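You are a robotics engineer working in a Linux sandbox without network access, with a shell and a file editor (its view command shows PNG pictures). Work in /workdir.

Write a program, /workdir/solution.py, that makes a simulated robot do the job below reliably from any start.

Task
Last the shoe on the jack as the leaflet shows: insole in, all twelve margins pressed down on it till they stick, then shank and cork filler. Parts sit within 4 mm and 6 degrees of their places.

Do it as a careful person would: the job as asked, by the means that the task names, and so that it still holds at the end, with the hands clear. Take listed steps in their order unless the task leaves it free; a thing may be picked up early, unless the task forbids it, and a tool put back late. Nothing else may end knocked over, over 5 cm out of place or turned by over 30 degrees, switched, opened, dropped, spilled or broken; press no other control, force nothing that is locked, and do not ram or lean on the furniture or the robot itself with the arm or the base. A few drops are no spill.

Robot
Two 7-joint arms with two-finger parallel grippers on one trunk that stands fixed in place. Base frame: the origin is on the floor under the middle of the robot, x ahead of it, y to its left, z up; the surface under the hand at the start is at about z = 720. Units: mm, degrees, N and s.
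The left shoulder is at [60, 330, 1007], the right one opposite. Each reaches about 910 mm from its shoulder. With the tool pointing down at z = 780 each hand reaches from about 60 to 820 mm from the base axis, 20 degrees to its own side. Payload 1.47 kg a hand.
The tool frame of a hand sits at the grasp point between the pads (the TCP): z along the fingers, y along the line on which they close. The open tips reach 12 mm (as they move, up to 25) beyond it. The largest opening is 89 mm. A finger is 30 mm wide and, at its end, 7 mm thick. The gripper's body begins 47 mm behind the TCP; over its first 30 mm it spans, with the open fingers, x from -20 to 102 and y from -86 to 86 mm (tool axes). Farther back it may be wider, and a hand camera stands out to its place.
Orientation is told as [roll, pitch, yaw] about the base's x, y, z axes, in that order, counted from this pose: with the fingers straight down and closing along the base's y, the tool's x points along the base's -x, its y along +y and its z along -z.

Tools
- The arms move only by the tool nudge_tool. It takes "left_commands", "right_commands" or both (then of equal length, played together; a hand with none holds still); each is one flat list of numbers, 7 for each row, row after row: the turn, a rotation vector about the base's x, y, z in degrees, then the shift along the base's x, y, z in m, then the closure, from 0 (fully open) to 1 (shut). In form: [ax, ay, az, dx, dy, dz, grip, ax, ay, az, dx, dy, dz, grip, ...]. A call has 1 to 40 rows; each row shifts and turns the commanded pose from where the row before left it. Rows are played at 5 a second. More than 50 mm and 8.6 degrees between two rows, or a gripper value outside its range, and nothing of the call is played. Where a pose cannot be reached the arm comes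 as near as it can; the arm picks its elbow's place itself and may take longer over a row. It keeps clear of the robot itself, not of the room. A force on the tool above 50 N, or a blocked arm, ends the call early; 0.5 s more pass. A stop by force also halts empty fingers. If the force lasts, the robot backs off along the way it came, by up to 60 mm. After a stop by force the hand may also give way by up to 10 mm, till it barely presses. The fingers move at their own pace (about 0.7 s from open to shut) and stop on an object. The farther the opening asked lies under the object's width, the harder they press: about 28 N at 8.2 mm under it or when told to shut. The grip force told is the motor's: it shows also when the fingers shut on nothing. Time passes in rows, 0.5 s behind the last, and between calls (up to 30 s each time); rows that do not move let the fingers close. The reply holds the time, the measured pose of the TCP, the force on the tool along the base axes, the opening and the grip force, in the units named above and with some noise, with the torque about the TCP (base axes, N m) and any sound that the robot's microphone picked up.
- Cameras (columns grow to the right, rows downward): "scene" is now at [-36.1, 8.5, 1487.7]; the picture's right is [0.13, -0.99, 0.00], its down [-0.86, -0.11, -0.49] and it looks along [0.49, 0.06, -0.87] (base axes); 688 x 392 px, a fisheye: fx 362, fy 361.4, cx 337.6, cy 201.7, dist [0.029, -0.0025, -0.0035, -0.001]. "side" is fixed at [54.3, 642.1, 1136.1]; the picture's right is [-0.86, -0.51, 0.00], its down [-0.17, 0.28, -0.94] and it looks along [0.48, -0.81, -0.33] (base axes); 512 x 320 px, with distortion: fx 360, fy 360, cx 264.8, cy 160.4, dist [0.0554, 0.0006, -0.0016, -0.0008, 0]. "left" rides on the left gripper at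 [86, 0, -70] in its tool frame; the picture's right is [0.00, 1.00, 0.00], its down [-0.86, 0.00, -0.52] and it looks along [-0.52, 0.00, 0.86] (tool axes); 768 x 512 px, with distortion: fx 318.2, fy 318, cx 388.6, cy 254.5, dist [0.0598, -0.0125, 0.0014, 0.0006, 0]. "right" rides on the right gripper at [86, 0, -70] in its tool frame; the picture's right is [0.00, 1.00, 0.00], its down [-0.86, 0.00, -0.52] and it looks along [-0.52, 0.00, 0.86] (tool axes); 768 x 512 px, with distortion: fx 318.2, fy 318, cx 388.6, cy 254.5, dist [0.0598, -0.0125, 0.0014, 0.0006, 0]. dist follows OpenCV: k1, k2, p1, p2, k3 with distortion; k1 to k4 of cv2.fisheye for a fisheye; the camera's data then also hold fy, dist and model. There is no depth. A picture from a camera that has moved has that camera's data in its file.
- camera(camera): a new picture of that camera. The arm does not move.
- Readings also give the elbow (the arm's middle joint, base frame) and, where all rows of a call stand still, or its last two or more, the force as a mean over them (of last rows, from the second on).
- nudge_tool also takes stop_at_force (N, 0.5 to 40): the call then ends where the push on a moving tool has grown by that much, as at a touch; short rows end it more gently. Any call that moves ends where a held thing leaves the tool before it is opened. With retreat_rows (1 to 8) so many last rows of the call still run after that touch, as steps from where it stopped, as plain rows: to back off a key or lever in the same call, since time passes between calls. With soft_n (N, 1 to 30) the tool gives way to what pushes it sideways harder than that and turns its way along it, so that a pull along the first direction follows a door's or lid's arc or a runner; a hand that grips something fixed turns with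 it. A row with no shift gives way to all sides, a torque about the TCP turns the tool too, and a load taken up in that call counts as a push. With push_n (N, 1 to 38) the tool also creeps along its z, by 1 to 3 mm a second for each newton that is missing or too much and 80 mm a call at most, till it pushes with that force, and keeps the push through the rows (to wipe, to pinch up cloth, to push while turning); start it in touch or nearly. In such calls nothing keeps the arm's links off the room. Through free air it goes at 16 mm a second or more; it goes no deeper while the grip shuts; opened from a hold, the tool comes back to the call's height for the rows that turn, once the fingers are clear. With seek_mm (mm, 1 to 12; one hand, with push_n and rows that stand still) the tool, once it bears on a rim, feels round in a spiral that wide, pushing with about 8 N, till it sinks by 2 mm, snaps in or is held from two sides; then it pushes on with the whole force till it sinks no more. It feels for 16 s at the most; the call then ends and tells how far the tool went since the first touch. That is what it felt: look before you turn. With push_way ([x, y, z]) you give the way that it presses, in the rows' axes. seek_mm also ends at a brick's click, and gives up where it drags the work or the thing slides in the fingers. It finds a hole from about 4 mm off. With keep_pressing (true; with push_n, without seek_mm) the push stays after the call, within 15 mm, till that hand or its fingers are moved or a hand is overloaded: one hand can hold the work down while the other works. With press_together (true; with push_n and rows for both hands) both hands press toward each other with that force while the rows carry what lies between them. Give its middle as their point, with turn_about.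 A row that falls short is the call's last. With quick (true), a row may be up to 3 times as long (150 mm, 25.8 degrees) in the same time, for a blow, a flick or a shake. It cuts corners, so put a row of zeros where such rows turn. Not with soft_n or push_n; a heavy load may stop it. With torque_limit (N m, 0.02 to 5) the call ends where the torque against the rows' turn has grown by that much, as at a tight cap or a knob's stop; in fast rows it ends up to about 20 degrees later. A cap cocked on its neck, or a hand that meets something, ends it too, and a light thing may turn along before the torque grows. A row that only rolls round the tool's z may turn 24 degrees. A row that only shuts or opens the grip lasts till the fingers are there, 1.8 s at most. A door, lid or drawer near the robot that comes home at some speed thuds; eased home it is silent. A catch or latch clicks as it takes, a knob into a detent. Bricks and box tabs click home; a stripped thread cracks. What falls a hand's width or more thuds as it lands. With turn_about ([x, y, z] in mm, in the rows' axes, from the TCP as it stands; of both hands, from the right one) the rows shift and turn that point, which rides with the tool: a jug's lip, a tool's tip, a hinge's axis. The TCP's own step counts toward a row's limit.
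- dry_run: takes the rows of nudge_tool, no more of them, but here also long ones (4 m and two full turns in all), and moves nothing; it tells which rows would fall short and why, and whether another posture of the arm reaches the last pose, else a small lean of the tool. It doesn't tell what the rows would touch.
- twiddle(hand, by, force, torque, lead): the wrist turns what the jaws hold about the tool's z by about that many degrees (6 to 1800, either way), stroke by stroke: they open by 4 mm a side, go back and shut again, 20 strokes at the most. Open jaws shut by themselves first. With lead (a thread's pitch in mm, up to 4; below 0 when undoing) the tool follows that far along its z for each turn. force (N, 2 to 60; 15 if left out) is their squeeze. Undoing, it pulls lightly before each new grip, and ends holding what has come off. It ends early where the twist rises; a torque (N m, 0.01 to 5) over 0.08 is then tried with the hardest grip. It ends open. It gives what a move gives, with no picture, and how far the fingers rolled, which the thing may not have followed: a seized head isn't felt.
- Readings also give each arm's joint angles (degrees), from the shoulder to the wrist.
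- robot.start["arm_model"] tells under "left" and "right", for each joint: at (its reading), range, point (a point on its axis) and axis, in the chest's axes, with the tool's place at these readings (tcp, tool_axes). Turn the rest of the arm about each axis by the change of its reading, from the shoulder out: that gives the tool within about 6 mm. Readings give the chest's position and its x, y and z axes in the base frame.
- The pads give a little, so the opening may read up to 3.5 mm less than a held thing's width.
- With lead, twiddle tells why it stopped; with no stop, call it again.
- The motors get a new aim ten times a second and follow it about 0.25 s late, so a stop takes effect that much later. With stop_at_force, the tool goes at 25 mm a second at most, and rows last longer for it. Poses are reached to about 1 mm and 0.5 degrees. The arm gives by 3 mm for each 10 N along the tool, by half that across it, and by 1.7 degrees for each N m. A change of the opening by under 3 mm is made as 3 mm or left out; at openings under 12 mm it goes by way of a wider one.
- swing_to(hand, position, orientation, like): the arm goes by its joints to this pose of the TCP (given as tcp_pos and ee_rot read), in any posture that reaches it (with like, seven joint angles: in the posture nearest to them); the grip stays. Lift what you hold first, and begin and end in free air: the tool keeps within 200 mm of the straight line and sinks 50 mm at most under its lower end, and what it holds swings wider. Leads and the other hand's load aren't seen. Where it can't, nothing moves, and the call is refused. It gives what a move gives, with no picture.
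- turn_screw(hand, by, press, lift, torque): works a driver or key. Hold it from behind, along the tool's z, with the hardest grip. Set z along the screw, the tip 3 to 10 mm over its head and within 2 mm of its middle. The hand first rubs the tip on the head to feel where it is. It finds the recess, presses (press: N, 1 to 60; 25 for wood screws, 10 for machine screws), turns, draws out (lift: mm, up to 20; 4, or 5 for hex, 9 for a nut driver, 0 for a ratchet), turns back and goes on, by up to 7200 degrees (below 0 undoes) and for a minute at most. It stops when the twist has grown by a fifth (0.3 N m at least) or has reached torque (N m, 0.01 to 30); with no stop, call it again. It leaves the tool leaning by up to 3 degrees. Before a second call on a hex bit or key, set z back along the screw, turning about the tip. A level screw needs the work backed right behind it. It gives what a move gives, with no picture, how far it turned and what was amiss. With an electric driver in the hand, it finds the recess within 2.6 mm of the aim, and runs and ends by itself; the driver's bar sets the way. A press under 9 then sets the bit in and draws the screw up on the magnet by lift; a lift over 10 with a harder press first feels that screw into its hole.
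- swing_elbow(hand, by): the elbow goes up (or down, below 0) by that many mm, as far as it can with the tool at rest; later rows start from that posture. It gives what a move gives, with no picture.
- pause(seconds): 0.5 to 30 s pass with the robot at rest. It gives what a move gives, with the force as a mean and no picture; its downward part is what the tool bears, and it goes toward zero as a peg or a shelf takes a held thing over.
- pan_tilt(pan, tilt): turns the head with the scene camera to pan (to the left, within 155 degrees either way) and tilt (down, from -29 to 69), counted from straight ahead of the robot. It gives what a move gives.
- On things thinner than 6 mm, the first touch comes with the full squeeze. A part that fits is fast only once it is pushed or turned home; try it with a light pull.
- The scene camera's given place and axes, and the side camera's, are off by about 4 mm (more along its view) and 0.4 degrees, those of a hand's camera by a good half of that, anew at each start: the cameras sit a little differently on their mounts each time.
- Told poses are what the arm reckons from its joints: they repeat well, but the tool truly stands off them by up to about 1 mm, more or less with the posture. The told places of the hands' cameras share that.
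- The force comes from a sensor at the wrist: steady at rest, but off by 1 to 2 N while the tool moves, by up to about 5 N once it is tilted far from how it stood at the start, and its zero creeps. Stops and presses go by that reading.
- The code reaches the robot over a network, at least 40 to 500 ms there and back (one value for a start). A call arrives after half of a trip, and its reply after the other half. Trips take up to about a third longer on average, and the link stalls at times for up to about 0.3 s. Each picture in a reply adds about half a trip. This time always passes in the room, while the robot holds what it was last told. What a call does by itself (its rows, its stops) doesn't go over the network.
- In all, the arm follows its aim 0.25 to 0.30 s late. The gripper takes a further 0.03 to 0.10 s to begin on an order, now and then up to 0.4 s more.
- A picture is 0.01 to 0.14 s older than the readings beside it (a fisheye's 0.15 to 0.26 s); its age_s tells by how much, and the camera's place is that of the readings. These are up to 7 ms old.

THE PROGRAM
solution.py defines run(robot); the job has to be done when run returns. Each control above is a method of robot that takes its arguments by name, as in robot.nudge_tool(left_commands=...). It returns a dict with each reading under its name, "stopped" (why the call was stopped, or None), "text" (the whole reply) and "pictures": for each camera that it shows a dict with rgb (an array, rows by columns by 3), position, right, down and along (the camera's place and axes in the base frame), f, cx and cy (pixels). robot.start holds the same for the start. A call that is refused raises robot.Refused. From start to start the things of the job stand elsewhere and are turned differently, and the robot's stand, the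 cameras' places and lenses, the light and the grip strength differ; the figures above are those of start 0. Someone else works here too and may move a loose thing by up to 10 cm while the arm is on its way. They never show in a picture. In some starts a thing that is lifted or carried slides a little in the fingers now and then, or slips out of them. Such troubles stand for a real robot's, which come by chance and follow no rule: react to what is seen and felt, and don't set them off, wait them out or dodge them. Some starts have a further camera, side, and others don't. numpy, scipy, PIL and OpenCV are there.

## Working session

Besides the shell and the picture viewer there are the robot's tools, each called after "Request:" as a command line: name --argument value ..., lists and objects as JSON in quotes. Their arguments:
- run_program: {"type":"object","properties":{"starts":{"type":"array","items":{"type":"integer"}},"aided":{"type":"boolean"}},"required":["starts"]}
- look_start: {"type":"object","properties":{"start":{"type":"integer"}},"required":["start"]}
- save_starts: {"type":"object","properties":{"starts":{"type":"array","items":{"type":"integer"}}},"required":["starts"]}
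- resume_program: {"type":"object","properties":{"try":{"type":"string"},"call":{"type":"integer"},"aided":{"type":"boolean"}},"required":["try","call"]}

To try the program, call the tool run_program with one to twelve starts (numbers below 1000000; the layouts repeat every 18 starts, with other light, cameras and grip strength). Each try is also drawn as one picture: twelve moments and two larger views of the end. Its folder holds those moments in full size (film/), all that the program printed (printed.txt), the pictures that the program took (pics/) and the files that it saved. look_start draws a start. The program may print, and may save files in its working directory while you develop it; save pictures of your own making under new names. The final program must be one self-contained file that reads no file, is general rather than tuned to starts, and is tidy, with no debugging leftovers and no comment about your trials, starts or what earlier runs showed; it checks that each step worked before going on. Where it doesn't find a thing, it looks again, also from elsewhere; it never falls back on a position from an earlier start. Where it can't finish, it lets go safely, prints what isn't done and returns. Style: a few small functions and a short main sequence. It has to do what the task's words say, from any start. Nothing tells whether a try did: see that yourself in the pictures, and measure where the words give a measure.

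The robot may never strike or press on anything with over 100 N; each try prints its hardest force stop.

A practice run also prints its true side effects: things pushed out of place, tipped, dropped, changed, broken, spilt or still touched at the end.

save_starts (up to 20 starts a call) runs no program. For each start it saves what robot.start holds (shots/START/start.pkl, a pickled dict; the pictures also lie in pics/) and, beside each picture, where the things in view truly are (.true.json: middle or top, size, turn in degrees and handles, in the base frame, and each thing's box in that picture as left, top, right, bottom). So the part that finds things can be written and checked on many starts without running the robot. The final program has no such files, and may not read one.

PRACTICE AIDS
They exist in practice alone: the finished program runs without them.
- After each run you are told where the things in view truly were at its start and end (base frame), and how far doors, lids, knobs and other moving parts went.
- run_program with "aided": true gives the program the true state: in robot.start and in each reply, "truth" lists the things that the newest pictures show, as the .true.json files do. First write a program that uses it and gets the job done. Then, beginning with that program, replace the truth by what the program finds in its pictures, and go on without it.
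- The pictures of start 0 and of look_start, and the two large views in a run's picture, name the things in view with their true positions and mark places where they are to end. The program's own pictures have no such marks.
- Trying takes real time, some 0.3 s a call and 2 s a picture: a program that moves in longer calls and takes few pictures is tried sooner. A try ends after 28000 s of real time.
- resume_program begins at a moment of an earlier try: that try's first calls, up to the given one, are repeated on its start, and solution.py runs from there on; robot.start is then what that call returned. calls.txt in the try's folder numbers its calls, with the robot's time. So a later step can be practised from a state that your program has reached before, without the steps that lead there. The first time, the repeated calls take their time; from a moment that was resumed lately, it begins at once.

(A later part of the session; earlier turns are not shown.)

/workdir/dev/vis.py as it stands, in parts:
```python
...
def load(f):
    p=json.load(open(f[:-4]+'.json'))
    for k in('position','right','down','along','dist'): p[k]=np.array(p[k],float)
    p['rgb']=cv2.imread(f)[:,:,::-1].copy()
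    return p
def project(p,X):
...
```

Request:
run_program --starts '[1,3,8,10,15,16]' --aided true

```text
start 1: the program ran to its end; ended at 76 s after 37 calls; force stops 0; side effects: none; picture: runs/011_start1/film.png
truly, at the start (base frame, mm): riveted insole board middle [428.0, 123.0, 754.0], turned 16.0 degrees; wooden shank middle [321.0, -200.0, 752.0], turned 16.0 degrees; cork filler middle [463.0, -161.0, 752.0], turned 16.0 degrees; jack shoe inner waist margin middle [393.0, 8.0, 848.0], turned to 102.0 degrees (shut 0.0, open 102.0); jack shoe inner quarter margin middle [329.0, 9.0, 847.0], turned to 102.0 degrees (shut 0.0, open 102.0); jack shoe inner ball margin middle [462.0, 22.0, 849.0], turned to 102.0 degrees (shut 0.0, open 102.0); jack shoe inner heel corner margin middle [284.0, 6.0, 847.0], turned to 102.0 degrees (shut 0.0, open 102.0); jack shoe outer waist margin middle [393.0, -65.0, 847.0], turned to 102.0 degrees (shut 0.0, open 102.0); jack shoe outer quarter margin middle [328.0, -61.0, 846.0], turned to 102.0 degrees (shut 0.0, open 102.0); jack shoe heel back margin middle [266.0, -25.0, 847.0], turned to 102.0 degrees (shut 0.0, open 102.0); jack shoe inner toe margin middle [525.0, 14.0, 847.0], turned to 102.0 degrees (shut 0.0, open 102.0); jack shoe outer heel corner margin middle [284.0, -55.0, 847.0], turned to 102.0 degrees (shut 0.0, open 102.0); jack shoe outer ball margin middle [464.0, -74.0, 848.0], turned to 102.0 degrees (shut 0.0, open 102.0); jack shoe outer toe margin middle [525.0, -58.0, 847.0], turned to 102.0 degrees (shut 0.0, open 102.0); jack shoe toe tip margin middle [558.0, -22.0, 846.0], turned to 102.0 degrees (shut 0.0, open 102.0); insole rest middle [428.0, 123.0, 735.0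], turned 16.0 degrees
truly, at the end (base frame, mm): riveted insole board middle [428.0, 121.0, 754.0], turned 16.0 degrees; wooden shank middle [321.0, -200.0, 752.0], turned 16.0 degrees; cork filler middle [463.0, -161.0, 752.0], turned 15.0 degrees; jack shoe outer quarter margin middle [328.0, -61.0, 846.0], turned to 102.0 degrees (shut 0.0, open 102.0); jack shoe outer waist margin middle [393.0, -65.0, 847.0], turned to 102.0 degrees (shut 0.0, open 102.0); jack shoe outer heel corner margin middle [284.0, -55.0, 847.0], turned to 102.0 degrees (shut 0.0, open 102.0); filler rest middle [398.0, -179.0, 735.0], turned 16.0 degrees; jack shoe outer ball margin middle [464.0, -74.0, 848.0], turned to 102.0 degrees (shut 0.0, open 102.0); jack shoe heel back margin middle [266.0, -25.0, 847.0], turned to 102.0 degrees (shut 0.0, open 102.0); jack shoe inner quarter margin middle [329.0, 9.0, 847.0], turned to 102.0 degrees (shut 0.0, open 102.0); jack shoe inner heel corner margin middle [284.0, 6.0, 847.0], turned to 102.0 degrees (shut 0.0, open 102.0); lasted black shoe middle [515.0, 590.0, 786.0], turned -90.0 degrees; jack shoe inner waist margin middle [393.0, 8.0, 848.0], turned to 102.0 degrees (shut 0.0, open 102.0); insole rest middle [428.0, 123.0, 735.0], turned 16.0 degrees; jack shoe outer toe margin middle [525.0, -58.0, 847.0], turned to 102.0 degrees (shut 0.0, open 102.0); jack shoe inner ball margin middle [462.0, 22.0, 849.0], turned to 102.0 degrees (shut 0.0, open 102.0)
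truly, parts that move: jack shoe inner waist margin turns from 0 (shut) to 102 (open) degrees: 102 at the start, 102 to 102 on the way, 102 at the end; jack shoe inner quarter margin turns from 0 (shut) to 102 (open) degrees: 102 at the start, 102 to 102 on the way, 102 at the end; jack shoe inner ball margin turns from 0 (shut) to 102 (open) degrees: 102 at the start, 102 to 102 on the way, 102 at the end; jack shoe inner heel corner margin turns from 0 (shut) to 102 (open) degrees: 102 at the start, 102 to 102 on the way, 102 at the end; jack shoe outer waist margin turns from 0 (shut) to 102 (open) degrees: 102 at the start, 102 to 102 on the way, 102 at the end; jack shoe outer quarter margin turns from 0 (shut) to 102 (open) degrees: 102 at the start, 102 to 102 on the way, 102 at the end; jack shoe heel back margin turns from 0 (shut) to 102 (open) degrees: 102 at the start, 102 to 102 on the way, 102 at the end; jack shoe inner toe margin turns from 0 (shut) to 102 (open) degrees: 102 at the start, 102 to 102 on the way, 102 at the end
     [('riveted insole board', ([428.0, 123.0, 754.0], 16.0, 0))]
 t 9.4 [426.8, 118.8, 778.3] [-0.1, 0.0, 16.0] F [0.0, 0.2, 0.9] M [-0.02, 0.02, 0.0] w 15.6 0.2 stopped in row 5 (left hand): the force on the tool changed by as much as w 
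    rivete t 11.6 [  1.7   2.6 -26.3] 0.0 0 w 1.2 23.2
 t 13.4 [426.1, 120.0, 819.0] [-0.1, -0.1, 15.9] F [-0.3, 0.4, -0.2] M [-0.05, -0.04, 0.0] w 0.0 22.6 stopped in row 3 (left hand): the held thing left the tool; the commanded p 
    rivete t 13.4 [  2.4   1.4 -65. ] 0.1 0 w 0.0 22.6
 t 18.4 [427.0, 119.6, 782.0] [-0.1, 0.0, 16.0] F [0.2, -0.4, 0.9] M [0.07, 0.02, 0.0] w 0.0 23.0 stopped in row 6 (left hand): the force on the tool changed by as much as w 
    rivete t 18.4 [  1.3   1.1 -28. ] 0.0 0 w 0.0 23.0
     [('cork filler', ([463.0, -161.0, 752.0], 16.0, 0))]
    cork f t 35.4 [ 11.8  -0.1 -14.8] -1.0 1 w 47.3 27.3
    cork f t 38.4 [ 12.6   0.  -14.9] -1.1 1 w 47.3 27.9
    cork f t 43.6 [ 11.4  -0.2 -14.6] -0.9 1 w 47.3 27.0
    cork f t 49.0 [ 12.3   0.2 -15.4] -0.9 1 w 47.3 28.1
    cork f t 54.4 [ 12.1  -0.5 -14.4] -1.3 1 w 47.3 27.6
    cork f t 59.6 [ 11.8  -0.  -15.1] -0.7 1 w 47.3 27.1
    cork f t 69.0 [ 12.    0.1 -14.8] -1.2 1 w 47.3 27.4

start 3: the program ran to its end; ended at 64 s after 37 calls; force stops 0; side effects: none; picture: runs/011_start3/film.png
truly, at the start (base frame, mm): riveted insole board middle [388.0, 123.0, 754.0], turned -12.0 degrees; wooden shank middle [390.0, -208.0, 752.0], turned -20.0 degrees; cork filler middle [527.0, -260.0, 752.0], turned -20.0 degrees; jack shoe inner ball margin middle [462.0, -28.0, 849.0], turned to 102.0 degrees (shut 0.0, open 102.0); jack shoe inner waist margin middle [393.0, -42.0, 848.0], turned to 102.0 degrees (shut 0.0, open 102.0); jack shoe inner toe margin middle [525.0, -36.0, 847.0], turned to 102.0 degrees (shut 0.0, open 102.0); jack shoe inner quarter margin middle [329.0, -41.0, 847.0], turned to 102.0 degrees (shut 0.0, open 102.0); jack shoe toe tip margin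 middle [558.0, -72.0, 846.0], turned to 102.0 degrees (shut 0.0, open 102.0); jack shoe outer toe margin middle [525.0, -108.0, 847.0], turned to 102.0 degrees (shut 0.0, open 102.0); jack shoe outer waist margin middle [393.0, -115.0, 847.0], turned to 102.0 degrees (shut 0.0, open 102.0); jack shoe inner heel corner margin middle [284.0, -44.0, 847.0], turned to 102.0 degrees (shut 0.0, open 102.0); jack shoe outer ball margin middle [464.0, -124.0, 848.0], turned to 102.0 degrees (shut 0.0, open 102.0); jack shoe outer quarter margin middle [329.0, -111.0, 846.0], turned to 102.0 degrees (shut 0.0, open 102.0); jack shoe outer heel corner margin middle [284.0, -105.0, 847.0], turned to 102.0 degrees (shut 0.0, open 102.0); jack shoe heel back margin middle [266.0, -75.0, 847.0], turned to 102.0 degrees (shut 0.0, open 102.0); insole rest middle [388.0, 124.0, 735.0], turned -12.0 degrees
truly, at the end (base frame, mm): riveted insole board middle [388.0, 121.0, 754.0], turned -12.0 degrees; wooden shank middle [390.0, -209.0, 752.0], turned -21.0 degrees; cork filler middle [527.0, -261.0, 752.0], turned -21.0 degrees; jack shoe outer quarter margin middle [329.0, -111.0, 846.0], turned to 102.0 degrees (shut 0.0, open 102.0); jack shoe outer waist margin middle [393.0, -115.0, 847.0], turned to 102.0 degrees (shut 0.0, open 102.0); jack shoe outer heel corner margin middle [284.0, -105.0, 847.0], turned to 102.0 degrees (shut 0.0, open 102.0); jack shoe outer ball margin middle [464.0, -124.0, 848.0], turned to 102.0 degrees (shut 0.0, open 102.0); jack shoe heel back margin middle [266.0, -75.0, 847.0], turned to 102.0 degrees (shut 0.0, open 102.0); filler rest middle [465.0, -237.0, 735.0], turned -21.0 degrees; jack shoe inner heel corner margin middle [284.0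, -44.0, 847.0], turned to 101.8 degrees (shut 0.0, open 102.0); jack shoe inner quarter margin middle [329.0, -41.0, 847.0], turned to 102.0 degrees (shut 0.0, open 102.0); lasted black shoe middle [515.0, 540.0, 786.0], turned -90.0 degrees; jack shoe outer toe margin middle [525.0, -108.0, 847.0], turned to 102.0 degrees (shut 0.0, open 102.0); jack shoe inner waist margin middle [393.0, -42.0, 848.0], turned to 102.0 degrees (shut 0.0, open 102.0); insole rest middle [388.0, 123.0, 735.0], turned -12.0 degrees; jack shoe inner ball margin middle [462.0, -28.0, 849.0], turned to 102.0 degrees (shut 0.0, open 102.0)
truly, parts that move: jack shoe inner ball margin turns from 0 (shut) to 102 (open) degrees: 102 at the start, 102 to 102 on the way, 102 at the end; jack shoe inner waist margin turns from 0 (shut) to 102 (open) degrees: 102 at the start, 102 to 102 on the way, 102 at the end; jack shoe inner toe margin turns from 0 (shut) to 102 (open) degrees: 102 at the start, 102 to 102 on the way, 102 at the end; jack shoe inner quarter margin turns from 0 (shut) to 102 (open) degrees: 102 at the start, 102 to 102 on the way, 102 at the end; jack shoe toe tip margin turns from 0 (shut) to 102 (open) degrees: 102 at the start, 102 to 102 on the way, 102 at the end; jack shoe outer toe margin turns from 0 (shut) to 102 (open) degrees: 102 at the start, 102 to 102 on the way, 102 at the end; jack shoe outer waist margin turns from 0 (shut) to 102 (open) degrees: 102 at the start, 102 to 102 on the way, 102 at the end; jack shoe inner heel corner margin turns from 0 (shut) to 102 (open) degrees: 102 at the start, 101.8 to 111.3 on the way, 101.8 at the end
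     [('riveted insole board', ([388.0, 123.0, 754.0], -12.0, 0))]
    rivete t 9.0 [  1.4   2.  -27.5] 0.0 0 w 0.0 23.0
 t 10.0 [384.5, 120.2, 814.4] [0.1, 0.0, -12.0] F [-0.1, 0.0, 0.0] M [0.0, -0.02, 0.0] w 0.0 22.9 stopped in row 3 (left hand): the held thing left the tool; the commanded p 
    rivete t 10.0 [  3.3   1.5 -60.4] 0.0 0 w 0.0 22.9
 t 13.6 [385.5, 119.8, 781.9] [0.1, 0.0, -12.0] F [0.2, 0.0, 0.7] M [0.01, 0.03, 0.0] w 0.0 22.7 stopped in row 6 (left hand): the force on the tool changed by as much as w 
    rivete t 13.6 [  2.2   1.7 -27.9] 0.0 0 w 0.0 22.7
     [('cork filler', ([527.0, -260.0, 752.0], -20.0, 0))]
    cork f t 27.3 [ 13.4  -1.  -14.7] -1.0 0 w 49.9 28.2
    cork f t 29.6 [ 12.5  -0.4 -11.7] -0.9 7 w 49.9 27.6
    cork f t 35.0 [ 12.4  -0.5 -12. ] -0.7 7 w 49.9 27.7
    cork f t 40.5 [ 12.4  -0.4 -11.9] -0.1 7 w 49.9 28.0
    cork f t 45.9 [ 11.9  -0.5 -11.2] -0.8 7 w 49.9 27.6
    cork f t 51.4 [ 12.2  -0.3 -11.1] -0.9 7 w 49.9 27.9
    cork f t 59.5 [ 12.8  -1.  -14.9] -1.0 1 w 49.9 28.0

start 8: the program ran to its end; ended at 75 s after 37 calls; force stops 0; side effects: none; picture: runs/011_start8/film.png
truly, at the start (base frame, mm): riveted insole board middle [458.0, 168.0, 754.0], turned -10.0 degrees; wooden shank middle [414.0, -150.0, 752.0], turned -25.0 degrees; cork filler middle [547.0, -213.0, 752.0], turned -25.0 degrees; jack shoe inner quarter margin middle [429.0, 9.0, 847.0], turned to 102.0 degrees (shut 0.0, open 102.0); jack shoe inner waist margin middle [493.0, 8.0, 848.0], turned to 102.0 degrees (shut 0.0, open 102.0); jack shoe inner heel corner margin middle [384.0, 6.0, 847.0], turned to 102.0 degrees (shut 0.0, open 102.0); jack shoe inner ball margin middle [562.0, 22.0, 849.0], turned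 to 102.0 degrees (shut 0.0, open 102.0); jack shoe heel back margin middle [366.0, -25.0, 847.0], turned to 102.0 degrees (shut 0.0, open 102.0); jack shoe outer quarter margin middle [428.0, -61.0, 846.0], turned to 102.0 degrees (shut 0.0, open 102.0); jack shoe outer heel corner margin middle [384.0, -55.0, 847.0], turned to 102.0 degrees (shut 0.0, open 102.0); jack shoe outer waist margin middle [493.0, -65.0, 847.0], turned to 102.0 degrees (shut 0.0, open 102.0); jack shoe inner toe margin middle [625.0, 14.0, 847.0], turned to 102.0 degrees (shut 0.0, open 102.0); jack shoe outer ball margin middle [564.0, -74.0, 848.0], turned to 102.0 degrees (shut 0.0, open 102.0); insole rest middle [458.0, 169.0, 735.0], turned -10.0 degrees; jack shoe outer toe margin middle [625.0, -58.0, 847.0], turned to 102.0 degrees (shut 0.0, open 102.0); jack shoe toe tip margin middle [658.0, -22.0, 846.0], turned to 102.0 degrees (shut 0.0, open 102.0)
truly, at the end (base frame, mm): riveted insole board middle [458.0, 167.0, 754.0], turned -10.0 degrees; wooden shank middle [414.0, -150.0, 752.0], turned -25.0 degrees; cork filler middle [546.0, -213.0, 752.0], turned -27.0 degrees; jack shoe outer heel corner margin middle [384.0, -55.0, 847.0], turned to 102.0 degrees (shut 0.0, open 102.0); jack shoe outer quarter margin middle [428.0, -61.0, 846.0], turned to 102.0 degrees (shut 0.0, open 102.0); jack shoe heel back margin middle [366.0, -25.0, 847.0], turned to 102.0 degrees (shut 0.0, open 102.0); jack shoe outer waist margin middle [493.0, -65.0, 847.0], turned to 102.0 degrees (shut 0.0, open 102.0); insole rest middle [458.0, 169.0, 735.0], turned -10.0 degrees; filler rest middle [486.0, -184.0, 735.0], turned -25.0 degrees; jack shoe inner heel corner margin middle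 [384.0, 6.0, 847.0], turned to 102.0 degrees (shut 0.0, open 102.0); jack shoe inner quarter margin middle [429.0, 9.0, 847.0], turned to 102.0 degrees (shut 0.0, open 102.0); jack shoe outer ball margin middle [564.0, -74.0, 848.0], turned to 102.0 degrees (shut 0.0, open 102.0); jack shoe inner waist margin middle [493.0, 8.0, 848.0], turned to 102.0 degrees (shut 0.0, open 102.0); jack shoe inner ball margin middle [562.0, 22.0, 849.0], turned to 102.0 degrees (shut 0.0, open 102.0)
truly, parts that move: jack shoe inner quarter margin turns from 0 (shut) to 102 (open) degrees: 102 at the start, 102 to 102 on the way, 102 at the end; jack shoe inner waist margin turns from 0 (shut) to 102 (open) degrees: 102 at the start, 102 to 102 on the way, 102 at the end; jack shoe inner heel corner margin turns from 0 (shut) to 102 (open) degrees: 102 at the start, 102 to 102 on the way, 102 at the end; jack shoe inner ball margin turns from 0 (shut) to 102 (open) degrees: 102 at the start, 102 to 102 on the way, 102 at the end; jack shoe heel back margin turns from 0 (shut) to 102 (open) degrees: 102 at the start, 102 to 102 on the way, 102 at the end; jack shoe outer quarter margin turns from 0 (shut) to 102 (open) degrees: 102 at the start, 102 to 102 on the way, 102 at the end; jack shoe outer heel corner margin turns from 0 (shut) to 102 (open) degrees: 102 at the start, 102 to 102 on the way, 102 at the end; jack shoe outer waist margin turns from 0 (shut) to 102 (open) degrees: 102 at the start, 102 to 102 on the way, 102 at the end
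     [('riveted insole board', ([458.0, 168.0, 754.0], -10.0, 0))]
    rivete t 10.9 [  1.4   2.9 -27.4] -0.2 0 w 0.0 17.6
 t 12.6 [455.3, 165.0, 819.1] [0.2, 0.1, -9.9] F [-0.6, 0.5, 0.1] M [-0.08, -0.09, -0.01] w 0.0 20.3 stopped in row 3 (left hand): the held thing left the tool; the commanded p 
    rivete t 12.6 [  2.3   2.4 -65.1] -0.1 0 w 0.0 20.3
 t 17.3 [455.7, 165.2, 781.7] [0.2, 0.1, -9.8] F [-0.4, 0.3, 0.5] M [-0.05, -0.05, 0.0] w 0.0 19.3 stopped in row 6 (left hand): the force on the tool changed by as much as w 
    rivete t 17.3 [  2.    2.2 -27.7] -0.2 0 w 0.0 19.3
     [('cork filler', ([547.0, -213.0, 752.0], -25.0, 0))]
    cork f t 33.8 [ 12.4  -0.5 -14.1] -0.9 1 w 47.6 18.6
    cork f t 36.6 [ 12.2  -0.  -14.8] -0.9 1 w 47.6 18.2
    cork f t 42.3 [ 11.4   0.1 -14.2] -0.9 1 w 47.1 18.9
    cork f t 47.9 [ 11.7  -0.6 -15. ] -1.2 1 w 47.1 18.9
    cork f t 53.6 [ 12.   -0.9 -14.5] -1.1 1 w 47.1 19.0
    cork f t 59.2 [ 11.7  -0.5 -15. ] -1.2 1 w 47.1 18.3
    cork f t 68.2 [ 11.6  -1.1 -14.9] -1.2 1 w 47.1 19.2

start 10: the program ran to its end; ended at 65 s after 37 calls; force stops 0; side effects: none; picture: runs/011_start10/film.png
truly, at the start (base frame, mm): riveted insole board middle [437.0, 177.0, 754.0], turned 14.0 degrees; wooden shank middle [395.0, -124.0, 752.0], turned -19.0 degrees; cork filler middle [533.0, -173.0, 752.0], turned -19.0 degrees; jack shoe outer waist margin middle [443.0, -15.0, 847.0], turned to 102.0 degrees (shut 0.0, open 102.0); jack shoe outer quarter margin middle [378.0, -11.0, 846.0], turned to 102.0 degrees (shut 0.0, open 102.0); jack shoe outer ball margin middle [514.0, -24.0, 848.0], turned to 102.0 degrees (shut 0.0, open 102.0); jack shoe outer heel corner margin middle [334.0, -5.0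, 847.0], turned to 102.0 degrees (shut 0.0, open 102.0); jack shoe inner quarter margin middle [379.0, 59.0, 847.0], turned to 102.0 degrees (shut 0.0, open 102.0); jack shoe inner heel corner margin middle [334.0, 56.0, 847.0], turned to 102.0 degrees (shut 0.0, open 102.0); jack shoe outer toe margin middle [575.0, -8.0, 847.0], turned to 102.0 degrees (shut 0.0, open 102.0); jack shoe inner waist margin middle [443.0, 58.0, 848.0], turned to 102.0 degrees (shut 0.0, open 102.0); jack shoe heel back margin middle [316.0, 25.0, 847.0], turned to 102.0 degrees (shut 0.0, open 102.0); filler rest middle [470.0, -150.0, 735.0], turned -19.0 degrees; jack shoe inner ball margin middle [512.0, 72.0, 849.0], turned to 102.0 degrees (shut 0.0, open 102.0); jack shoe toe tip margin middle [608.0, 28.0, 846.0], turned to 102.0 degrees (shut 0.0, open 102.0); jack shoe inner toe margin middle [575.0, 64.0, 847.0], turned to 102.0 degrees (shut 0.0, open 102.0)
truly, at the end (base frame, mm): riveted insole board middle [440.0, 167.0, 754.0], turned 14.0 degrees; wooden shank middle [394.0, -125.0, 752.0], turned -20.0 degrees; cork filler middle [533.0, -173.0, 752.0], turned -21.0 degrees; jack shoe inner heel corner margin middle [334.0, 56.0, 847.0], turned to 102.0 degrees (shut 0.0, open 102.0); jack shoe inner quarter margin middle [379.0, 59.0, 847.0], turned to 102.0 degrees (shut 0.0, open 102.0); jack shoe inner waist margin middle [443.0, 58.0, 848.0], turned to 102.0 degrees (shut 0.0, open 102.0); insole rest middle [437.0, 177.0, 735.0], turned 14.0 degrees; jack shoe heel back margin middle [316.0, 25.0, 847.0], turned to 102.0 degrees (shut 0.0, open 102.0); jack shoe inner ball margin middle [512.0, 72.0, 849.0], turned to 102.0 degrees (shut 0.0, open 102.0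); jack shoe outer quarter margin middle [378.0, -11.0, 846.0], turned to 102.0 degrees (shut 0.0, open 102.0); filler rest middle [470.0, -152.0, 735.0], turned -20.0 degrees; jack shoe outer heel corner margin middle [334.0, -5.0, 847.0], turned to 102.0 degrees (shut 0.0, open 102.0); jack shoe outer waist margin middle [443.0, -15.0, 847.0], turned to 102.0 degrees (shut 0.0, open 102.0); jack shoe outer ball margin middle [514.0, -24.0, 848.0], turned to 102.0 degrees (shut 0.0, open 102.0); jack shoe inner toe margin middle [575.0, 64.0, 847.0], turned to 102.0 degrees (shut 0.0, open 102.0)
truly, parts that move: jack shoe outer waist margin turns from 0 (shut) to 102 (open) degrees: 102 at the start, 102 to 102 on the way, 102 at the end; jack shoe outer quarter margin turns from 0 (shut) to 102 (open) degrees: 102 at the start, 102 to 102 on the way, 102 at the end; jack shoe outer ball margin turns from 0 (shut) to 102 (open) degrees: 102 at the start, 102 to 102 on the way, 102 at the end; jack shoe outer heel corner margin turns from 0 (shut) to 102 (open) degrees: 102 at the start, 102 to 102 on the way, 102 at the end; jack shoe inner quarter margin turns from 0 (shut) to 102 (open) degrees: 102 at the start, 102 to 102 on the way, 102 at the end; jack shoe inner heel corner margin turns from 0 (shut) to 102 (open) degrees: 102 at the start, 102 to 102 on the way, 102 at the end; jack shoe outer toe margin turns from 0 (shut) to 102 (open) degrees: 102 at the start, 102 to 102 on the way, 102 at the end; jack shoe inner waist margin turns from 0 (shut) to 102 (open) degrees: 102 at the start, 102 to 102 on the way, 102 at the end
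     [('riveted insole board', ([437.0, 177.0, 754.0], 14.0, 0))]
    rivete t 10.3 [  1.4   1.  -27.1] 0.1 0 w 0.0 22.0
 t 11.4 [436.2, 173.4, 815.0] [-0.2, -0.1, 13.8] F [0.0, -0.1, -0.1] M [0.02, 0.02, 0.0] w 0.0 22.7 stopped in row 3 (left hand): the held thing left the tool; the commanded p 
    rivete t 11.4 [  2.1   1.1 -61. ] 0.2 0 w 0.0 22.7
 t 15.3 [435.5, 173.5, 781.4] [-0.1, 0.0, 13.9] F [0.2, -0.1, 0.5] M [-0.01, 0.01, 0.0] w 0.0 22.9 stopped in row 6 (left hand): the force on the tool changed by as much as w 
    rivete t 15.3 [  2.8   0.9 -27.4] 0.1 0 w 0.0 22.9
     [('cork filler', ([533.0, -173.0, 752.0], -19.0, 0))]
    cork f t 29.8 [ 12.5   0.8 -14.4] -1.1 1 w 47.3 27.3
    cork f t 32.2 [ 11.5   1.  -14.1] -1.1 1 w 47.3 27.4
    cork f t 36.9 [ 12.1  -0.  -13.6] -1.7 1 w 47.3 27.3
    cork f t 41.5 [ 12.1  -0.  -13.9] -1.9 1 w 47.3 27.3
    cork f t 46.1 [ 12.3   0.8 -13.6] -2.0 1 w 47.3 27.9
    cork f t 50.7 [ 11.7   0.4 -13.8] -1.9 1 w 47.3 27.2
    cork f t 59.0 [ 12.8   0.2 -13.4] -1.9 1 w 47.3 27.2

start 15: the program ran to its end; ended at 67 s after 37 calls; force stops 0; side effects: none; picture: runs/011_start15/film.png
truly, at the start (base frame, mm): riveted insole board middle [417.0, 132.0, 754.0], turned 7.0 degrees; wooden shank middle [397.0, -172.0, 752.0], turned -16.0 degrees; cork filler middle [538.0, -214.0, 752.0], turned -16.0 degrees; jack shoe inner ball margin middle [512.0, -28.0, 849.0], turned to 102.0 degrees (shut 0.0, open 102.0); jack shoe inner waist margin middle [443.0, -42.0, 848.0], turned to 102.0 degrees (shut 0.0, open 102.0); jack shoe inner quarter margin middle [379.0, -41.0, 847.0], turned to 102.0 degrees (shut 0.0, open 102.0); jack shoe inner toe margin middle [575.0, -36.0, 847.0], turned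 to 102.0 degrees (shut 0.0, open 102.0); jack shoe inner heel corner margin middle [334.0, -44.0, 847.0], turned to 102.0 degrees (shut 0.0, open 102.0); jack shoe outer heel corner margin middle [334.0, -105.0, 847.0], turned to 102.0 degrees (shut 0.0, open 102.0); jack shoe outer quarter margin middle [379.0, -111.0, 846.0], turned to 102.0 degrees (shut 0.0, open 102.0); jack shoe heel back margin middle [316.0, -75.0, 847.0], turned to 102.0 degrees (shut 0.0, open 102.0); jack shoe outer waist margin middle [443.0, -115.0, 847.0], turned to 102.0 degrees (shut 0.0, open 102.0); jack shoe outer ball margin middle [514.0, -124.0, 848.0], turned to 102.0 degrees (shut 0.0, open 102.0); jack shoe toe tip margin middle [608.0, -72.0, 846.0], turned to 102.0 degrees (shut 0.0, open 102.0); insole rest middle [417.0, 132.0, 735.0], turned 7.0 degrees; jack shoe outer toe margin middle [575.0, -108.0, 847.0], turned to 102.0 degrees (shut 0.0, open 102.0)
truly, at the end (base frame, mm): riveted insole board middle [418.0, 130.0, 754.0], turned 7.0 degrees; wooden shank middle [396.0, -173.0, 752.0], turned -18.0 degrees; cork filler middle [537.0, -215.0, 752.0], turned -18.0 degrees; jack shoe outer heel corner margin middle [334.0, -105.0, 847.0], turned to 102.0 degrees (shut 0.0, open 102.0); jack shoe outer quarter margin middle [379.0, -111.0, 846.0], turned to 102.0 degrees (shut 0.0, open 102.0); jack shoe outer waist margin middle [443.0, -115.0, 847.0], turned to 102.0 degrees (shut 0.0, open 102.0); jack shoe heel back margin middle [316.0, -75.0, 847.0], turned to 102.0 degrees (shut 0.0, open 102.0); jack shoe outer ball margin middle [514.0, -124.0, 848.0], turned to 102.0 degrees (shut 0.0, open 102.0); jack shoe inner heel corner margin middle [334.0,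 -44.0, 847.0], turned to 102.0 degrees (shut 0.0, open 102.0); jack shoe inner quarter margin middle [379.0, -41.0, 847.0], turned to 102.0 degrees (shut 0.0, open 102.0); filler rest middle [472.0, -198.0, 735.0], turned -18.0 degrees; jack shoe inner waist margin middle [443.0, -42.0, 848.0], turned to 102.0 degrees (shut 0.0, open 102.0); insole rest middle [417.0, 132.0, 735.0], turned 7.0 degrees; lasted black shoe middle [565.0, 540.0, 786.0], turned -90.0 degrees; jack shoe outer toe margin middle [575.0, -108.0, 847.0], turned to 102.0 degrees (shut 0.0, open 102.0); jack shoe inner ball margin middle [512.0, -28.0, 849.0], turned to 102.0 degrees (shut 0.0, open 102.0)
truly, parts that move: jack shoe inner ball margin turns from 0 (shut) to 102 (open) degrees: 102 at the start, 102 to 102 on the way, 102 at the end; jack shoe inner waist margin turns from 0 (shut) to 102 (open) degrees: 102 at the start, 102 to 102 on the way, 102 at the end; jack shoe inner quarter margin turns from 0 (shut) to 102 (open) degrees: 102 at the start, 102 to 102 on the way, 102 at the end; jack shoe inner toe margin turns from 0 (shut) to 102 (open) degrees: 102 at the start, 102 to 102 on the way, 102 at the end; jack shoe inner heel corner margin turns from 0 (shut) to 102 (open) degrees: 102 at the start, 102 to 102 on the way, 102 at the end; jack shoe outer heel corner margin turns from 0 (shut) to 102 (open) degrees: 102 at the start, 102 to 102 on the way, 102 at the end; jack shoe outer quarter margin turns from 0 (shut) to 102 (open) degrees: 102 at the start, 102 to 102 on the way, 102 at the end; jack shoe heel back margin turns from 0 (shut) to 102 (open) degrees: 102 at the start, 102 to 102 on the way, 102 at the end
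     [('riveted insole board', ([417.0, 132.0, 754.0], 7.0, 0))]
    rivete t 10.0 [  1.9   2.3 -27.3] 0.1 0 w 0.0 21.3
 t 11.0 [415.0, 128.3, 814.8] [0.1, -0.2, 7.0] F [0.2, -0.2, 0.2] M [0.03, 0.05, -0.01] w 0.0 20.4 stopped in row 3 (left hand): the held thing left the tool; the commanded p 
    rivete t 11.0 [  3.3   2.3 -60.8] 0.0 0 w 0.0 20.4
 t 14.8 [415.3, 128.2, 781.5] [0.2, -0.2, 6.9] F [0.3, -0.3, 0.4] M [0.03, 0.03, 0.0] w 0.0 20.0 stopped in row 6 (left hand): the force on the tool changed by as much as w 
    rivete t 14.8 [  3.    2.5 -27.5] 0.1 0 w 0.0 20.0
     [('cork filler', ([538.0, -214.0, 752.0], -16.0, 0))]
    cork f t 30.1 [ 12.3  -1.  -15.7] -1.9 1 w 47.1 27.7
    cork f t 32.5 [ 12.2  -1.  -15.7] -2.0 1 w 47.1 27.7
    cork f t 37.7 [ 12.3  -0.5 -15.3] -1.9 1 w 47.1 27.3
    cork f t 42.9 [ 12.5  -0.9 -14.9] -2.1 1 w 47.1 27.1
    cork f t 48.1 [ 12.2  -0.3 -15.1] -1.8 1 w 47.1 27.5
    cork f t 53.3 [ 13.   -0.7 -14.6] -2.0 1 w 47.1 27.0
    cork f t 61.6 [ 12.2  -1.2 -15.2] -2.0 1 w 47.1 27.4

start 16: the program ran to its end; ended at 68 s after 37 calls; force stops 0; side effects: none; picture: runs/011_start16/film.png
truly, at the start (base frame, mm): riveted insole board middle [516.0, 160.0, 754.0], turned 16.0 degrees; wooden shank middle [429.0, -146.0, 752.0], turned -24.0 degrees; cork filler middle [563.0, -206.0, 752.0], turned -24.0 degrees; jack shoe inner heel corner margin middle [384.0, 6.0, 847.0], turned to 102.0 degrees (shut 0.0, open 102.0); jack shoe inner quarter margin middle [429.0, 9.0, 847.0], turned to 102.0 degrees (shut 0.0, open 102.0); jack shoe heel back margin middle [366.0, -25.0, 847.0], turned to 102.0 degrees (shut 0.0, open 102.0); jack shoe inner waist margin middle [493.0, 8.0, 848.0], turned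 to 102.0 degrees (shut 0.0, open 102.0); jack shoe outer heel corner margin middle [384.0, -55.0, 847.0], turned to 102.0 degrees (shut 0.0, open 102.0); jack shoe outer quarter margin middle [428.0, -61.0, 846.0], turned to 102.0 degrees (shut 0.0, open 102.0); jack shoe outer waist margin middle [493.0, -65.0, 847.0], turned to 102.0 degrees (shut 0.0, open 102.0); jack shoe inner ball margin middle [562.0, 22.0, 849.0], turned to 102.0 degrees (shut 0.0, open 102.0); jack shoe outer ball margin middle [564.0, -74.0, 848.0], turned to 102.0 degrees (shut 0.0, open 102.0); jack shoe inner toe margin middle [625.0, 14.0, 847.0], turned to 102.0 degrees (shut 0.0, open 102.0); filler rest middle [502.0, -179.0, 735.0], turned -24.0 degrees; insole rest middle [516.0, 161.0, 735.0], turned 16.0 degrees; jack shoe outer toe margin middle [625.0, -58.0, 847.0], turned to 102.0 degrees (shut 0.0, open 102.0)
truly, at the end (base frame, mm): riveted insole board middle [517.0, 159.0, 754.0], turned 16.0 degrees; wooden shank middle [430.0, -146.0, 752.0], turned -24.0 degrees; cork filler middle [563.0, -207.0, 752.0], turned -24.0 degrees; jack shoe outer heel corner margin middle [384.0, -55.0, 847.0], turned to 102.0 degrees (shut 0.0, open 102.0); jack shoe outer quarter margin middle [428.0, -61.0, 846.0], turned to 102.0 degrees (shut 0.0, open 102.0); jack shoe heel back margin middle [366.0, -25.0, 847.0], turned to 102.0 degrees (shut 0.0, open 102.0); jack shoe outer waist margin middle [493.0, -65.0, 847.0], turned to 102.0 degrees (shut 0.0, open 102.0); filler rest middle [503.0, -179.0, 735.0], turned -24.0 degrees; jack shoe inner heel corner margin middle [384.0, 6.0, 847.0], turned to 102.0 degrees (shut 0.0, open 102.0); jack shoe inner quarter margin middle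 [429.0, 9.0, 847.0], turned to 102.0 degrees (shut 0.0, open 102.0); insole rest middle [516.0, 161.0, 735.0], turned 16.0 degrees; jack shoe outer ball margin middle [564.0, -74.0, 848.0], turned to 102.0 degrees (shut 0.0, open 102.0); jack shoe inner waist margin middle [493.0, 8.0, 848.0], turned to 102.0 degrees (shut 0.0, open 102.0); jack shoe inner ball margin middle [562.0, 22.0, 849.0], turned to 102.0 degrees (shut 0.0, open 102.0)
truly, parts that move: jack shoe inner heel corner margin turns from 0 (shut) to 102 (open) degrees: 102 at the start, 102 to 102 on the way, 102 at the end; jack shoe inner quarter margin turns from 0 (shut) to 102 (open) degrees: 102 at the start, 102 to 102 on the way, 102 at the end; jack shoe heel back margin turns from 0 (shut) to 102 (open) degrees: 102 at the start, 102 to 102 on the way, 102 at the end; jack shoe inner waist margin turns from 0 (shut) to 102 (open) degrees: 102 at the start, 102 to 102 on the way, 102 at the end; jack shoe outer heel corner margin turns from 0 (shut) to 102 (open) degrees: 102 at the start, 102 to 102 on the way, 102 at the end; jack shoe outer quarter margin turns from 0 (shut) to 102 (open) degrees: 102 at the start, 102 to 102 on the way, 102 at the end; jack shoe outer waist margin turns from 0 (shut) to 102 (open) degrees: 102 at the start, 102 to 102 on the way, 102 at the end; jack shoe inner ball margin turns from 0 (shut) to 102 (open) degrees: 102 at the start, 102 to 102 on the way, 102 at the end
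     [('riveted insole board', ([516.0, 160.0, 754.0], 16.0, 0))]
    rivete t 9.8 [  2.    2.  -27.4] 0.1 0 w 0.0 21.5
 t 11.0 [514.4, 156.4, 819.6] [0.0, -0.3, 15.8] F [-0.1, 0.1, -0.2] M [-0.02, 0.0, -0.01] w 0.0 22.8 stopped in row 3 (left hand): the held thing left the tool; the commanded p 
    rivete t 11.0 [  3.2   1.8 -65.6] 0.2 0 w 0.0 22.8
 t 15.1 [515.6, 156.3, 781.5] [0.0, -0.2, 15.8] F [0.4, 0.2, 0.2] M [-0.04, 0.06, 0.0] w 0.0 22.6 stopped in row 6 (left hand): the force on the tool changed by as much as w 
    rivete t 15.1 [  2.1   2.2 -27.5] 0.2 0 w 0.0 22.6
     [('cork filler', ([563.0, -206.0, 752.0], -24.0, 0))]
    cork f t 30.2 [ 11.9  -0.2 -15.1] 0.1 0 w 49.9 28.1
    cork f t 32.7 [ 11.6  -0.1 -12. ] 0.1 7 w 49.9 27.9
    cork f t 37.9 [ 11.9   0.2 -11.9] 0.1 7 w 49.9 27.9
    cork f t 43.2 [ 11.2   0.2 -11.9] -0.2 8 w 49.9 28.2
    cork f t 48.4 [ 11.9   0.2 -12. ] 0.1 7 w 49.9 28.0
    cork f t 53.6 [ 11.3   0.2 -12.2] 0.2 7 w 49.9 27.6
    cork f t 61.9 [ 12.2  -0.3 -15.1] 0.3 1 w 49.9 27.8
```

```bash
cd /workdir
python3 - <<'E'
import sys,glob;sys.path.insert(0,'dev')
from vis import *
p=load('runs/003_start0/pics/029_right.png');q=load('runs/003_start0/pics/053_left.png')
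o=[]
for a in (p,q):
    c=a['rgb'][290:512,20:300,::-1];c=(255*(c/255.)**0.45).astype(np.uint8)
    c=cv2.resize(c,None,fx=2.8,fy=2.8,interpolation=cv2.INTER_CUBIC);o.append(c)
cv2.imwrite('/tmp/a.png',np.hstack(o))
import pickle
from scipy.spatial.transform import Rotation as Rot
for i in [0,1,2,7,25]:
    s=pickle.load(open(f'shots/{i}/start.pkl','rb'))
    for h in ('left','right'):
        p=s['pictures'][h];R=Rot.from_euler('xyz',s[h+'_ee_rot'],degrees=True).as_matrix()@np.diag([-1,1,-1.])
        print(i,h,np.round((p['position']-s[h+'_tcp_pos'])@R,2),np.round(p['along']@R,4),np.round(p['right']@R,4),p['f'],p['fy'],p['cx'],p['cy'],p['dist'],s[h+'_gripper_width'])
E
```

```text
0 left [ 8.63e+01  1.00e-02 -7.02e+01] [-5.159e-01  2.000e-04  8.567e-01] [-3.e-04  1.e+00 -5.e-04] 318.2 318.0 388.6 254.5 [ 0.0598 -0.0125  0.0014  0.0006  0.    ] 88.7
0 right [ 85.5   0.8 -69.9] [-5.173e-01 -2.000e-04  8.558e-01] [9.e-04 1.e+00 8.e-04] 318.2 318.0 388.6 254.5 [ 0.0598 -0.0125  0.0014  0.0006  0.    ] 88.7
1 left [ 86.1   0.  -70.3] [-0.5178  0.0013  0.8555] [ 1.7e-03  1.0e+00 -4.0e-04] 318.2 318.0 388.6 254.5 [ 0.0598 -0.0125  0.0014  0.0006  0.    ] 88.8
1 right [ 85.1   0.4 -69.8] [-0.5174  0.0019  0.8557] [ 0.0011  1.     -0.0015] 318.2 318.0 388.6 254.5 [ 0.0598 -0.0125  0.0014  0.0006  0.    ] 88.8
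2 left [ 85.5   -0.22 -70.7 ] [-5.174e-01  5.000e-04  8.558e-01] [-2.e-04  1.e+00 -8.e-04] 318.2 318.0 388.6 254.5 [ 0.0598 -0.0125  0.0014  0.0006  0.    ] 88.9
2 right [ 8.64e+01 -2.00e-02 -6.96e+01] [-5.173e-01  6.000e-04  8.558e-01] [ 3.e-04  1.e+00 -4.e-04] 318.2 318.0 388.6 254.5 [ 0.0598 -0.0125  0.0014  0.0006  0.    ] 88.9
7 left [ 85.4    0.13 -70.5 ] [-5.172e-01  2.000e-04  8.558e-01] [1.8e-03 1.0e+00 9.0e-04] 318.2 318.0 388.6 254.5 [ 0.0598 -0.0125  0.0014  0.0006  0.    ] 88.9
7 right [ 85.1   -0.55 -70.1 ] [-5.171e-01 -6.000e-04  8.560e-01] [0.0017 1.     0.0018] 318.2 318.0 388.6 254.5 [ 0.0598 -0.0125  0.0014  0.0006  0.    ] 88.9
25 left [ 85.9   -0.13 -70.5 ] [-0.5163 -0.0024  0.8564] [1.0e-04 1.0e+00 2.8e-03] 318.2 318.0 388.6 254.5 [ 0.0598 -0.0125  0.0014  0.0006  0.    ] 88.8
25 right [ 86.    0.5 -70.2] [-0.5153 -0.0024  0.857 ] [-2.0e-04  1.0e+00  2.6e-03] 318.2 318.0 388.6 254.5 [ 0.0598 -0.0125  0.0014  0.0006  0.    ] 88.8
```

View /tmp/a.png

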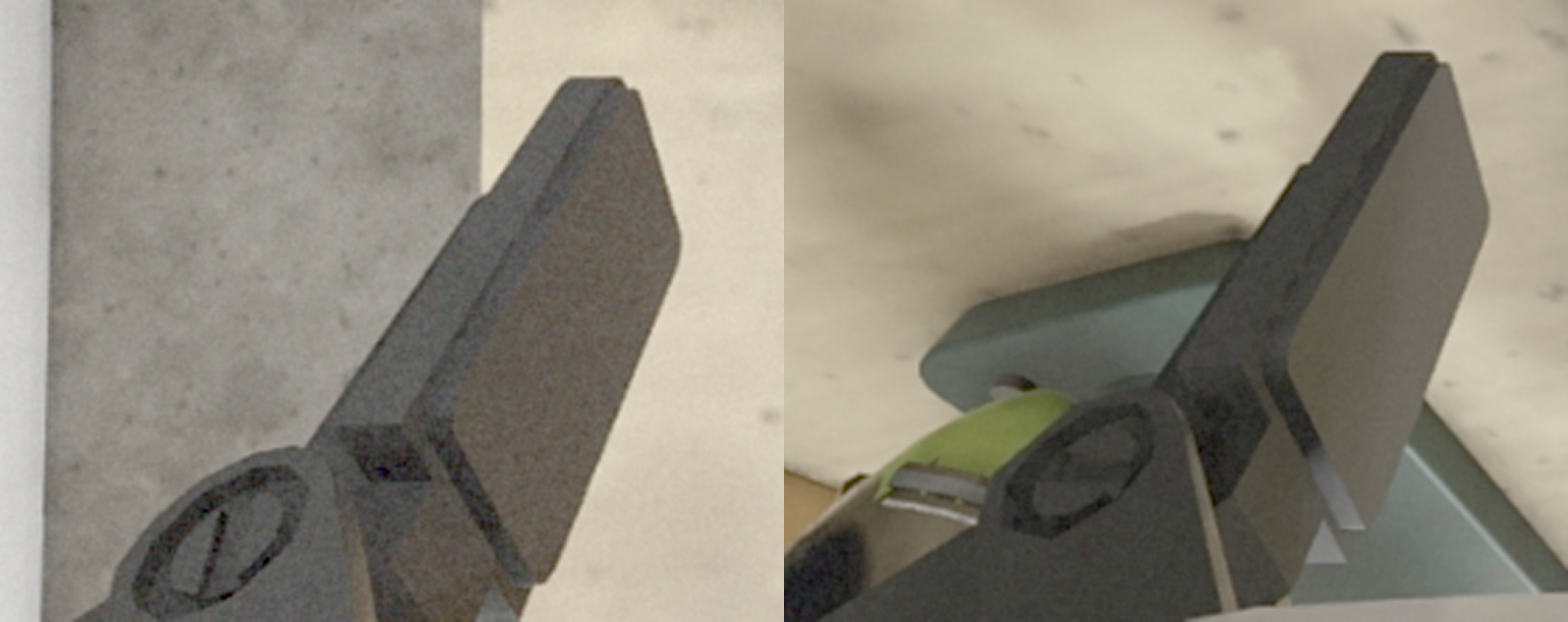

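```bash
cd /workdir && cat > dev/fing.py <<'E'
import sys,glob,pickle;sys.path.insert(0,'dev')
from vis import *
from scipy.spatial.transform import Rotation as Rot
from scipy.optimize import least_squares
from scipy.ndimage import map_coordinates,gaussian_filter
np.set_printoptions(precision=2,suppress=True,linewidth=160)
p0=load('runs/003_start0/pics/029_right.png')
AL=np.array([-0.5168,0,0.8561]);AL/=np.linalg.norm(AL)
def cam(x):
    R=Rot.from_rotvec(x[3:6],degrees=True).as_matrix()
    return dict(p0,position=np.array([86,0,-70.])+x[:3],along=R@AL,right=R@[0,1,0],down=R@np.cross(AL,[0,1,0]))
def back(c,q,ax,val):
    K=np.array([[c['f'],0,c['cx']],[0,c['fy'],c['cy']],[0,0,1]])
    n=cv2.undistortPoints(np.array(q,float).reshape(-1,1,2),K,c['dist']).reshape(-1,2)
    d=c['along']+n[:,:1]*c['right']+n[:,1:]*c['down']
    return c['position']+d*((val-c['position'][ax])/d[:,ax])[:,None]
segs=[([(548,572),(676,262)],1,-44.35),([(678,222),(640,102)],1,-44.35),([(615,77),(578,77)],0,15),([(562,88),(497,183)],0,15),([(468,210),(320,425)],0,14),
      ([(290,447),(245,451)],0,17),([(225,458),(165,497)],0,17),([(145,517),(112,565)],0,17)]
E=np.array([back(cam(np.zeros(6)),(np.array(s)+.5)/2.8-.5+[20,290],ax,v) for s,ax,v in segs])
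NS=[16,7,3,6,12,3,4,3]
def pts(E):
    P=np.vstack([np.linspace(a,b,n) for (a,b),n in zip(E,NS)]);T=np.vstack([np.tile((b-a)/np.linalg.norm(b-a),(n,1)) for (a,b),n in zip(E,NS)])
    return np.vstack([P,P*[1,-1,1]]),np.vstack([T,T*[-1,1,-1]])
def fit(im,E,x=None,dbg=False):
    f=gaussian_filter(im.astype(np.float32).mean(2),0.8)
    P,T=pts(E);x=np.zeros(7) if x is None else x
    for r in [22,12,6,3,2]:
        c=cam(x);q=project(c,P);t=project(c,P+T*.5)-q;t/=np.linalg.norm(t,axis=1)[:,None];n=np.c_[t[:,1],-t[:,0]]*-1
        o=np.arange(-r,r+.01,.25)
        S=q[:,None,None]+o[None,:,None,None]*n[:,None,None]+np.arange(-2,3)[None,None,:,None]*t[:,None,None]
        v=map_coordinates(f,[S[...,1],S[...,0]],order=1,mode='nearest').mean(2)
        g=np.gradient(v,axis=1)*4
        from scipy.ndimage import gaussian_filter1d
        g=gaussian_filter1d(g,2,axis=1)
        k=g.argmax(1);w=np.clip(g.max(1)/12,0,1)**2*(k>0)*(k<len(o)-1)*(q[:,1]<500)
        tg=q+o[k][:,None]*n
        res=lambda x:np.r_[w*(((project(cam(x),P)-tg)*n).sum(1)+x[6]),x[:3]/2.*.5,x[3:6]/.3*.5,x[6]]
        s=least_squares(res,x,loss='cauchy',f_scale=max(r/6,.4));x=s.x
    d=((project(cam(x),P)-tg)*n).sum(1)+x[6]
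    return x,tg,n,w,d
if __name__=='__main__':
    ims=[cv2.imread(f)[:,:,::-1] for f in sorted(glob.glob('shots/*/pics/000_left.png')+glob.glob('shots/*/pics/000_right.png'))]
    # start from the mean shift
    for it in range(5):
        F=[fit(i,E) for i in ims]
        good=[f for f in F if ((abs(f[4])<1.5)&(f[3]>.3)).mean()>.45]
        X=np.array([f[0] for f in good]);m=X.mean(0)
        print(it,len(good),'mean',m,'sd',X.std(0),'rms',np.median([np.median(abs(f[4][f[3]>.3])) for f in good]))
        def res(z):
            En=E.copy()
            for k,(s,ax,v) in enumerate(segs): En[k]=back(cam(np.zeros(6)),project(cam(np.zeros(6)),E[k])+z[k*4:k*4+4].reshape(2,2),ax,v)
            P,_=pts(En)
            return En,np.r_[np.concatenate([f[3]*(((project(cam(f[0]-m),P)-f[1])*f[2]).sum(1)+f[0][6]-m[6]) for f in good]),z*.05]
        s=least_squares(lambda z:res(z)[1],np.zeros(4*len(segs)),loss='soft_l1',f_scale=.4);E=res(s.x)[0]
    print(E.reshape(-1,6));pickle.dump(E,open('dev/fing.pkl','wb'))
    for h in('right','left'):
        for f in sorted(glob.glob(f'runs/003_start0/pics/*{h}.png'))[:(16 if h=='right' else 7):2]:
            r=fit(cv2.imread(f)[:,:,::-1],E);print(f[-13:],r[0],((abs(r[4])<.7)&(r[3]>.3)).mean().round(2))
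E
time python3 dev/fing.py
```

```text
0 3 mean [ 3.27  0.39 -2.93 -0.17 -0.82 -0.04  1.33] sd [2.13 0.41 2.71 0.15 0.34 0.05 0.04] rms 0.24393372979676675
1 64 mean [ 1.71 -0.18  1.66 -0.01 -0.97 -0.04  0.98] sd [1.63 1.23 1.87 0.17 0.26 0.41 0.11] rms 0.2184003741578054
2 0 mean nan sd nan rms nan/workdir/dev/fing.py:47: RuntimeWarning: Mean of empty slice.
  X=np.array([f[0] for f in good]);m=X.mean(0)
numpy/_core/_methods.py:144: RuntimeWarning: invalid value encountered in scalar divide
  ret = ret.dtype.type(ret / rcount)
numpy/_core/_methods.py:222: RuntimeWarning: Degrees of freedom <= 0 for slice
  ret = _var(a, axis=axis, dtype=dtype, out=out, ddof=ddof,
numpy/_core/_methods.py:180: RuntimeWarning: invalid value encountered in divide
  arrmean = um.true_divide(arrmean, div, out=arrmean,
numpy/_core/_methods.py:214: RuntimeWarning: invalid value encountered in scalar divide
  ret = ret.dtype.type(ret / rcount)
numpy/_core/fromnumeric.py:3860: RuntimeWarning: Mean of empty slice.
  return _methods._mean(a, axis=axis, dtype=dtype,
Traceback (most recent call last):
  File "/workdir/dev/fing.py", line 54, in <module>
    s=least_squares(lambda z:res(z)[1],np.zeros(4*len(segs)),loss='soft_l1',f_scale=.4);E=res(s.x)[0]
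  File "/workdir/dev/fing.py", line 54, in <lambda>
    s=least_squares(lambda z:res(z)[1],np.zeros(4*len(segs)),loss='soft_l1',f_scale=.4);E=res(s.x)[0]
                             ~~~^^^
  File "/workdir/dev/fing.py", line 53, in res
    return En,np.r_[np.concatenate([f[3]*(((project(cam(f[0]-m),P)-f[1])*f[2]).sum(1)+f[0][6]-m[6]) for f in good]),z*.05]
                    ~~~~~~~~~~~~~~^^^^^^^^^^^^^^^^^^^^^^^^^^^^^^^^^^^^^^^^^^^^^^^^^^^^^^^^^^^^^^^^^^^^^^^^^^^^^^^^^
ValueError: need at least one array to concatenate

real	0m47.895s
user	0m51.105s
sys	0m1.175s
```

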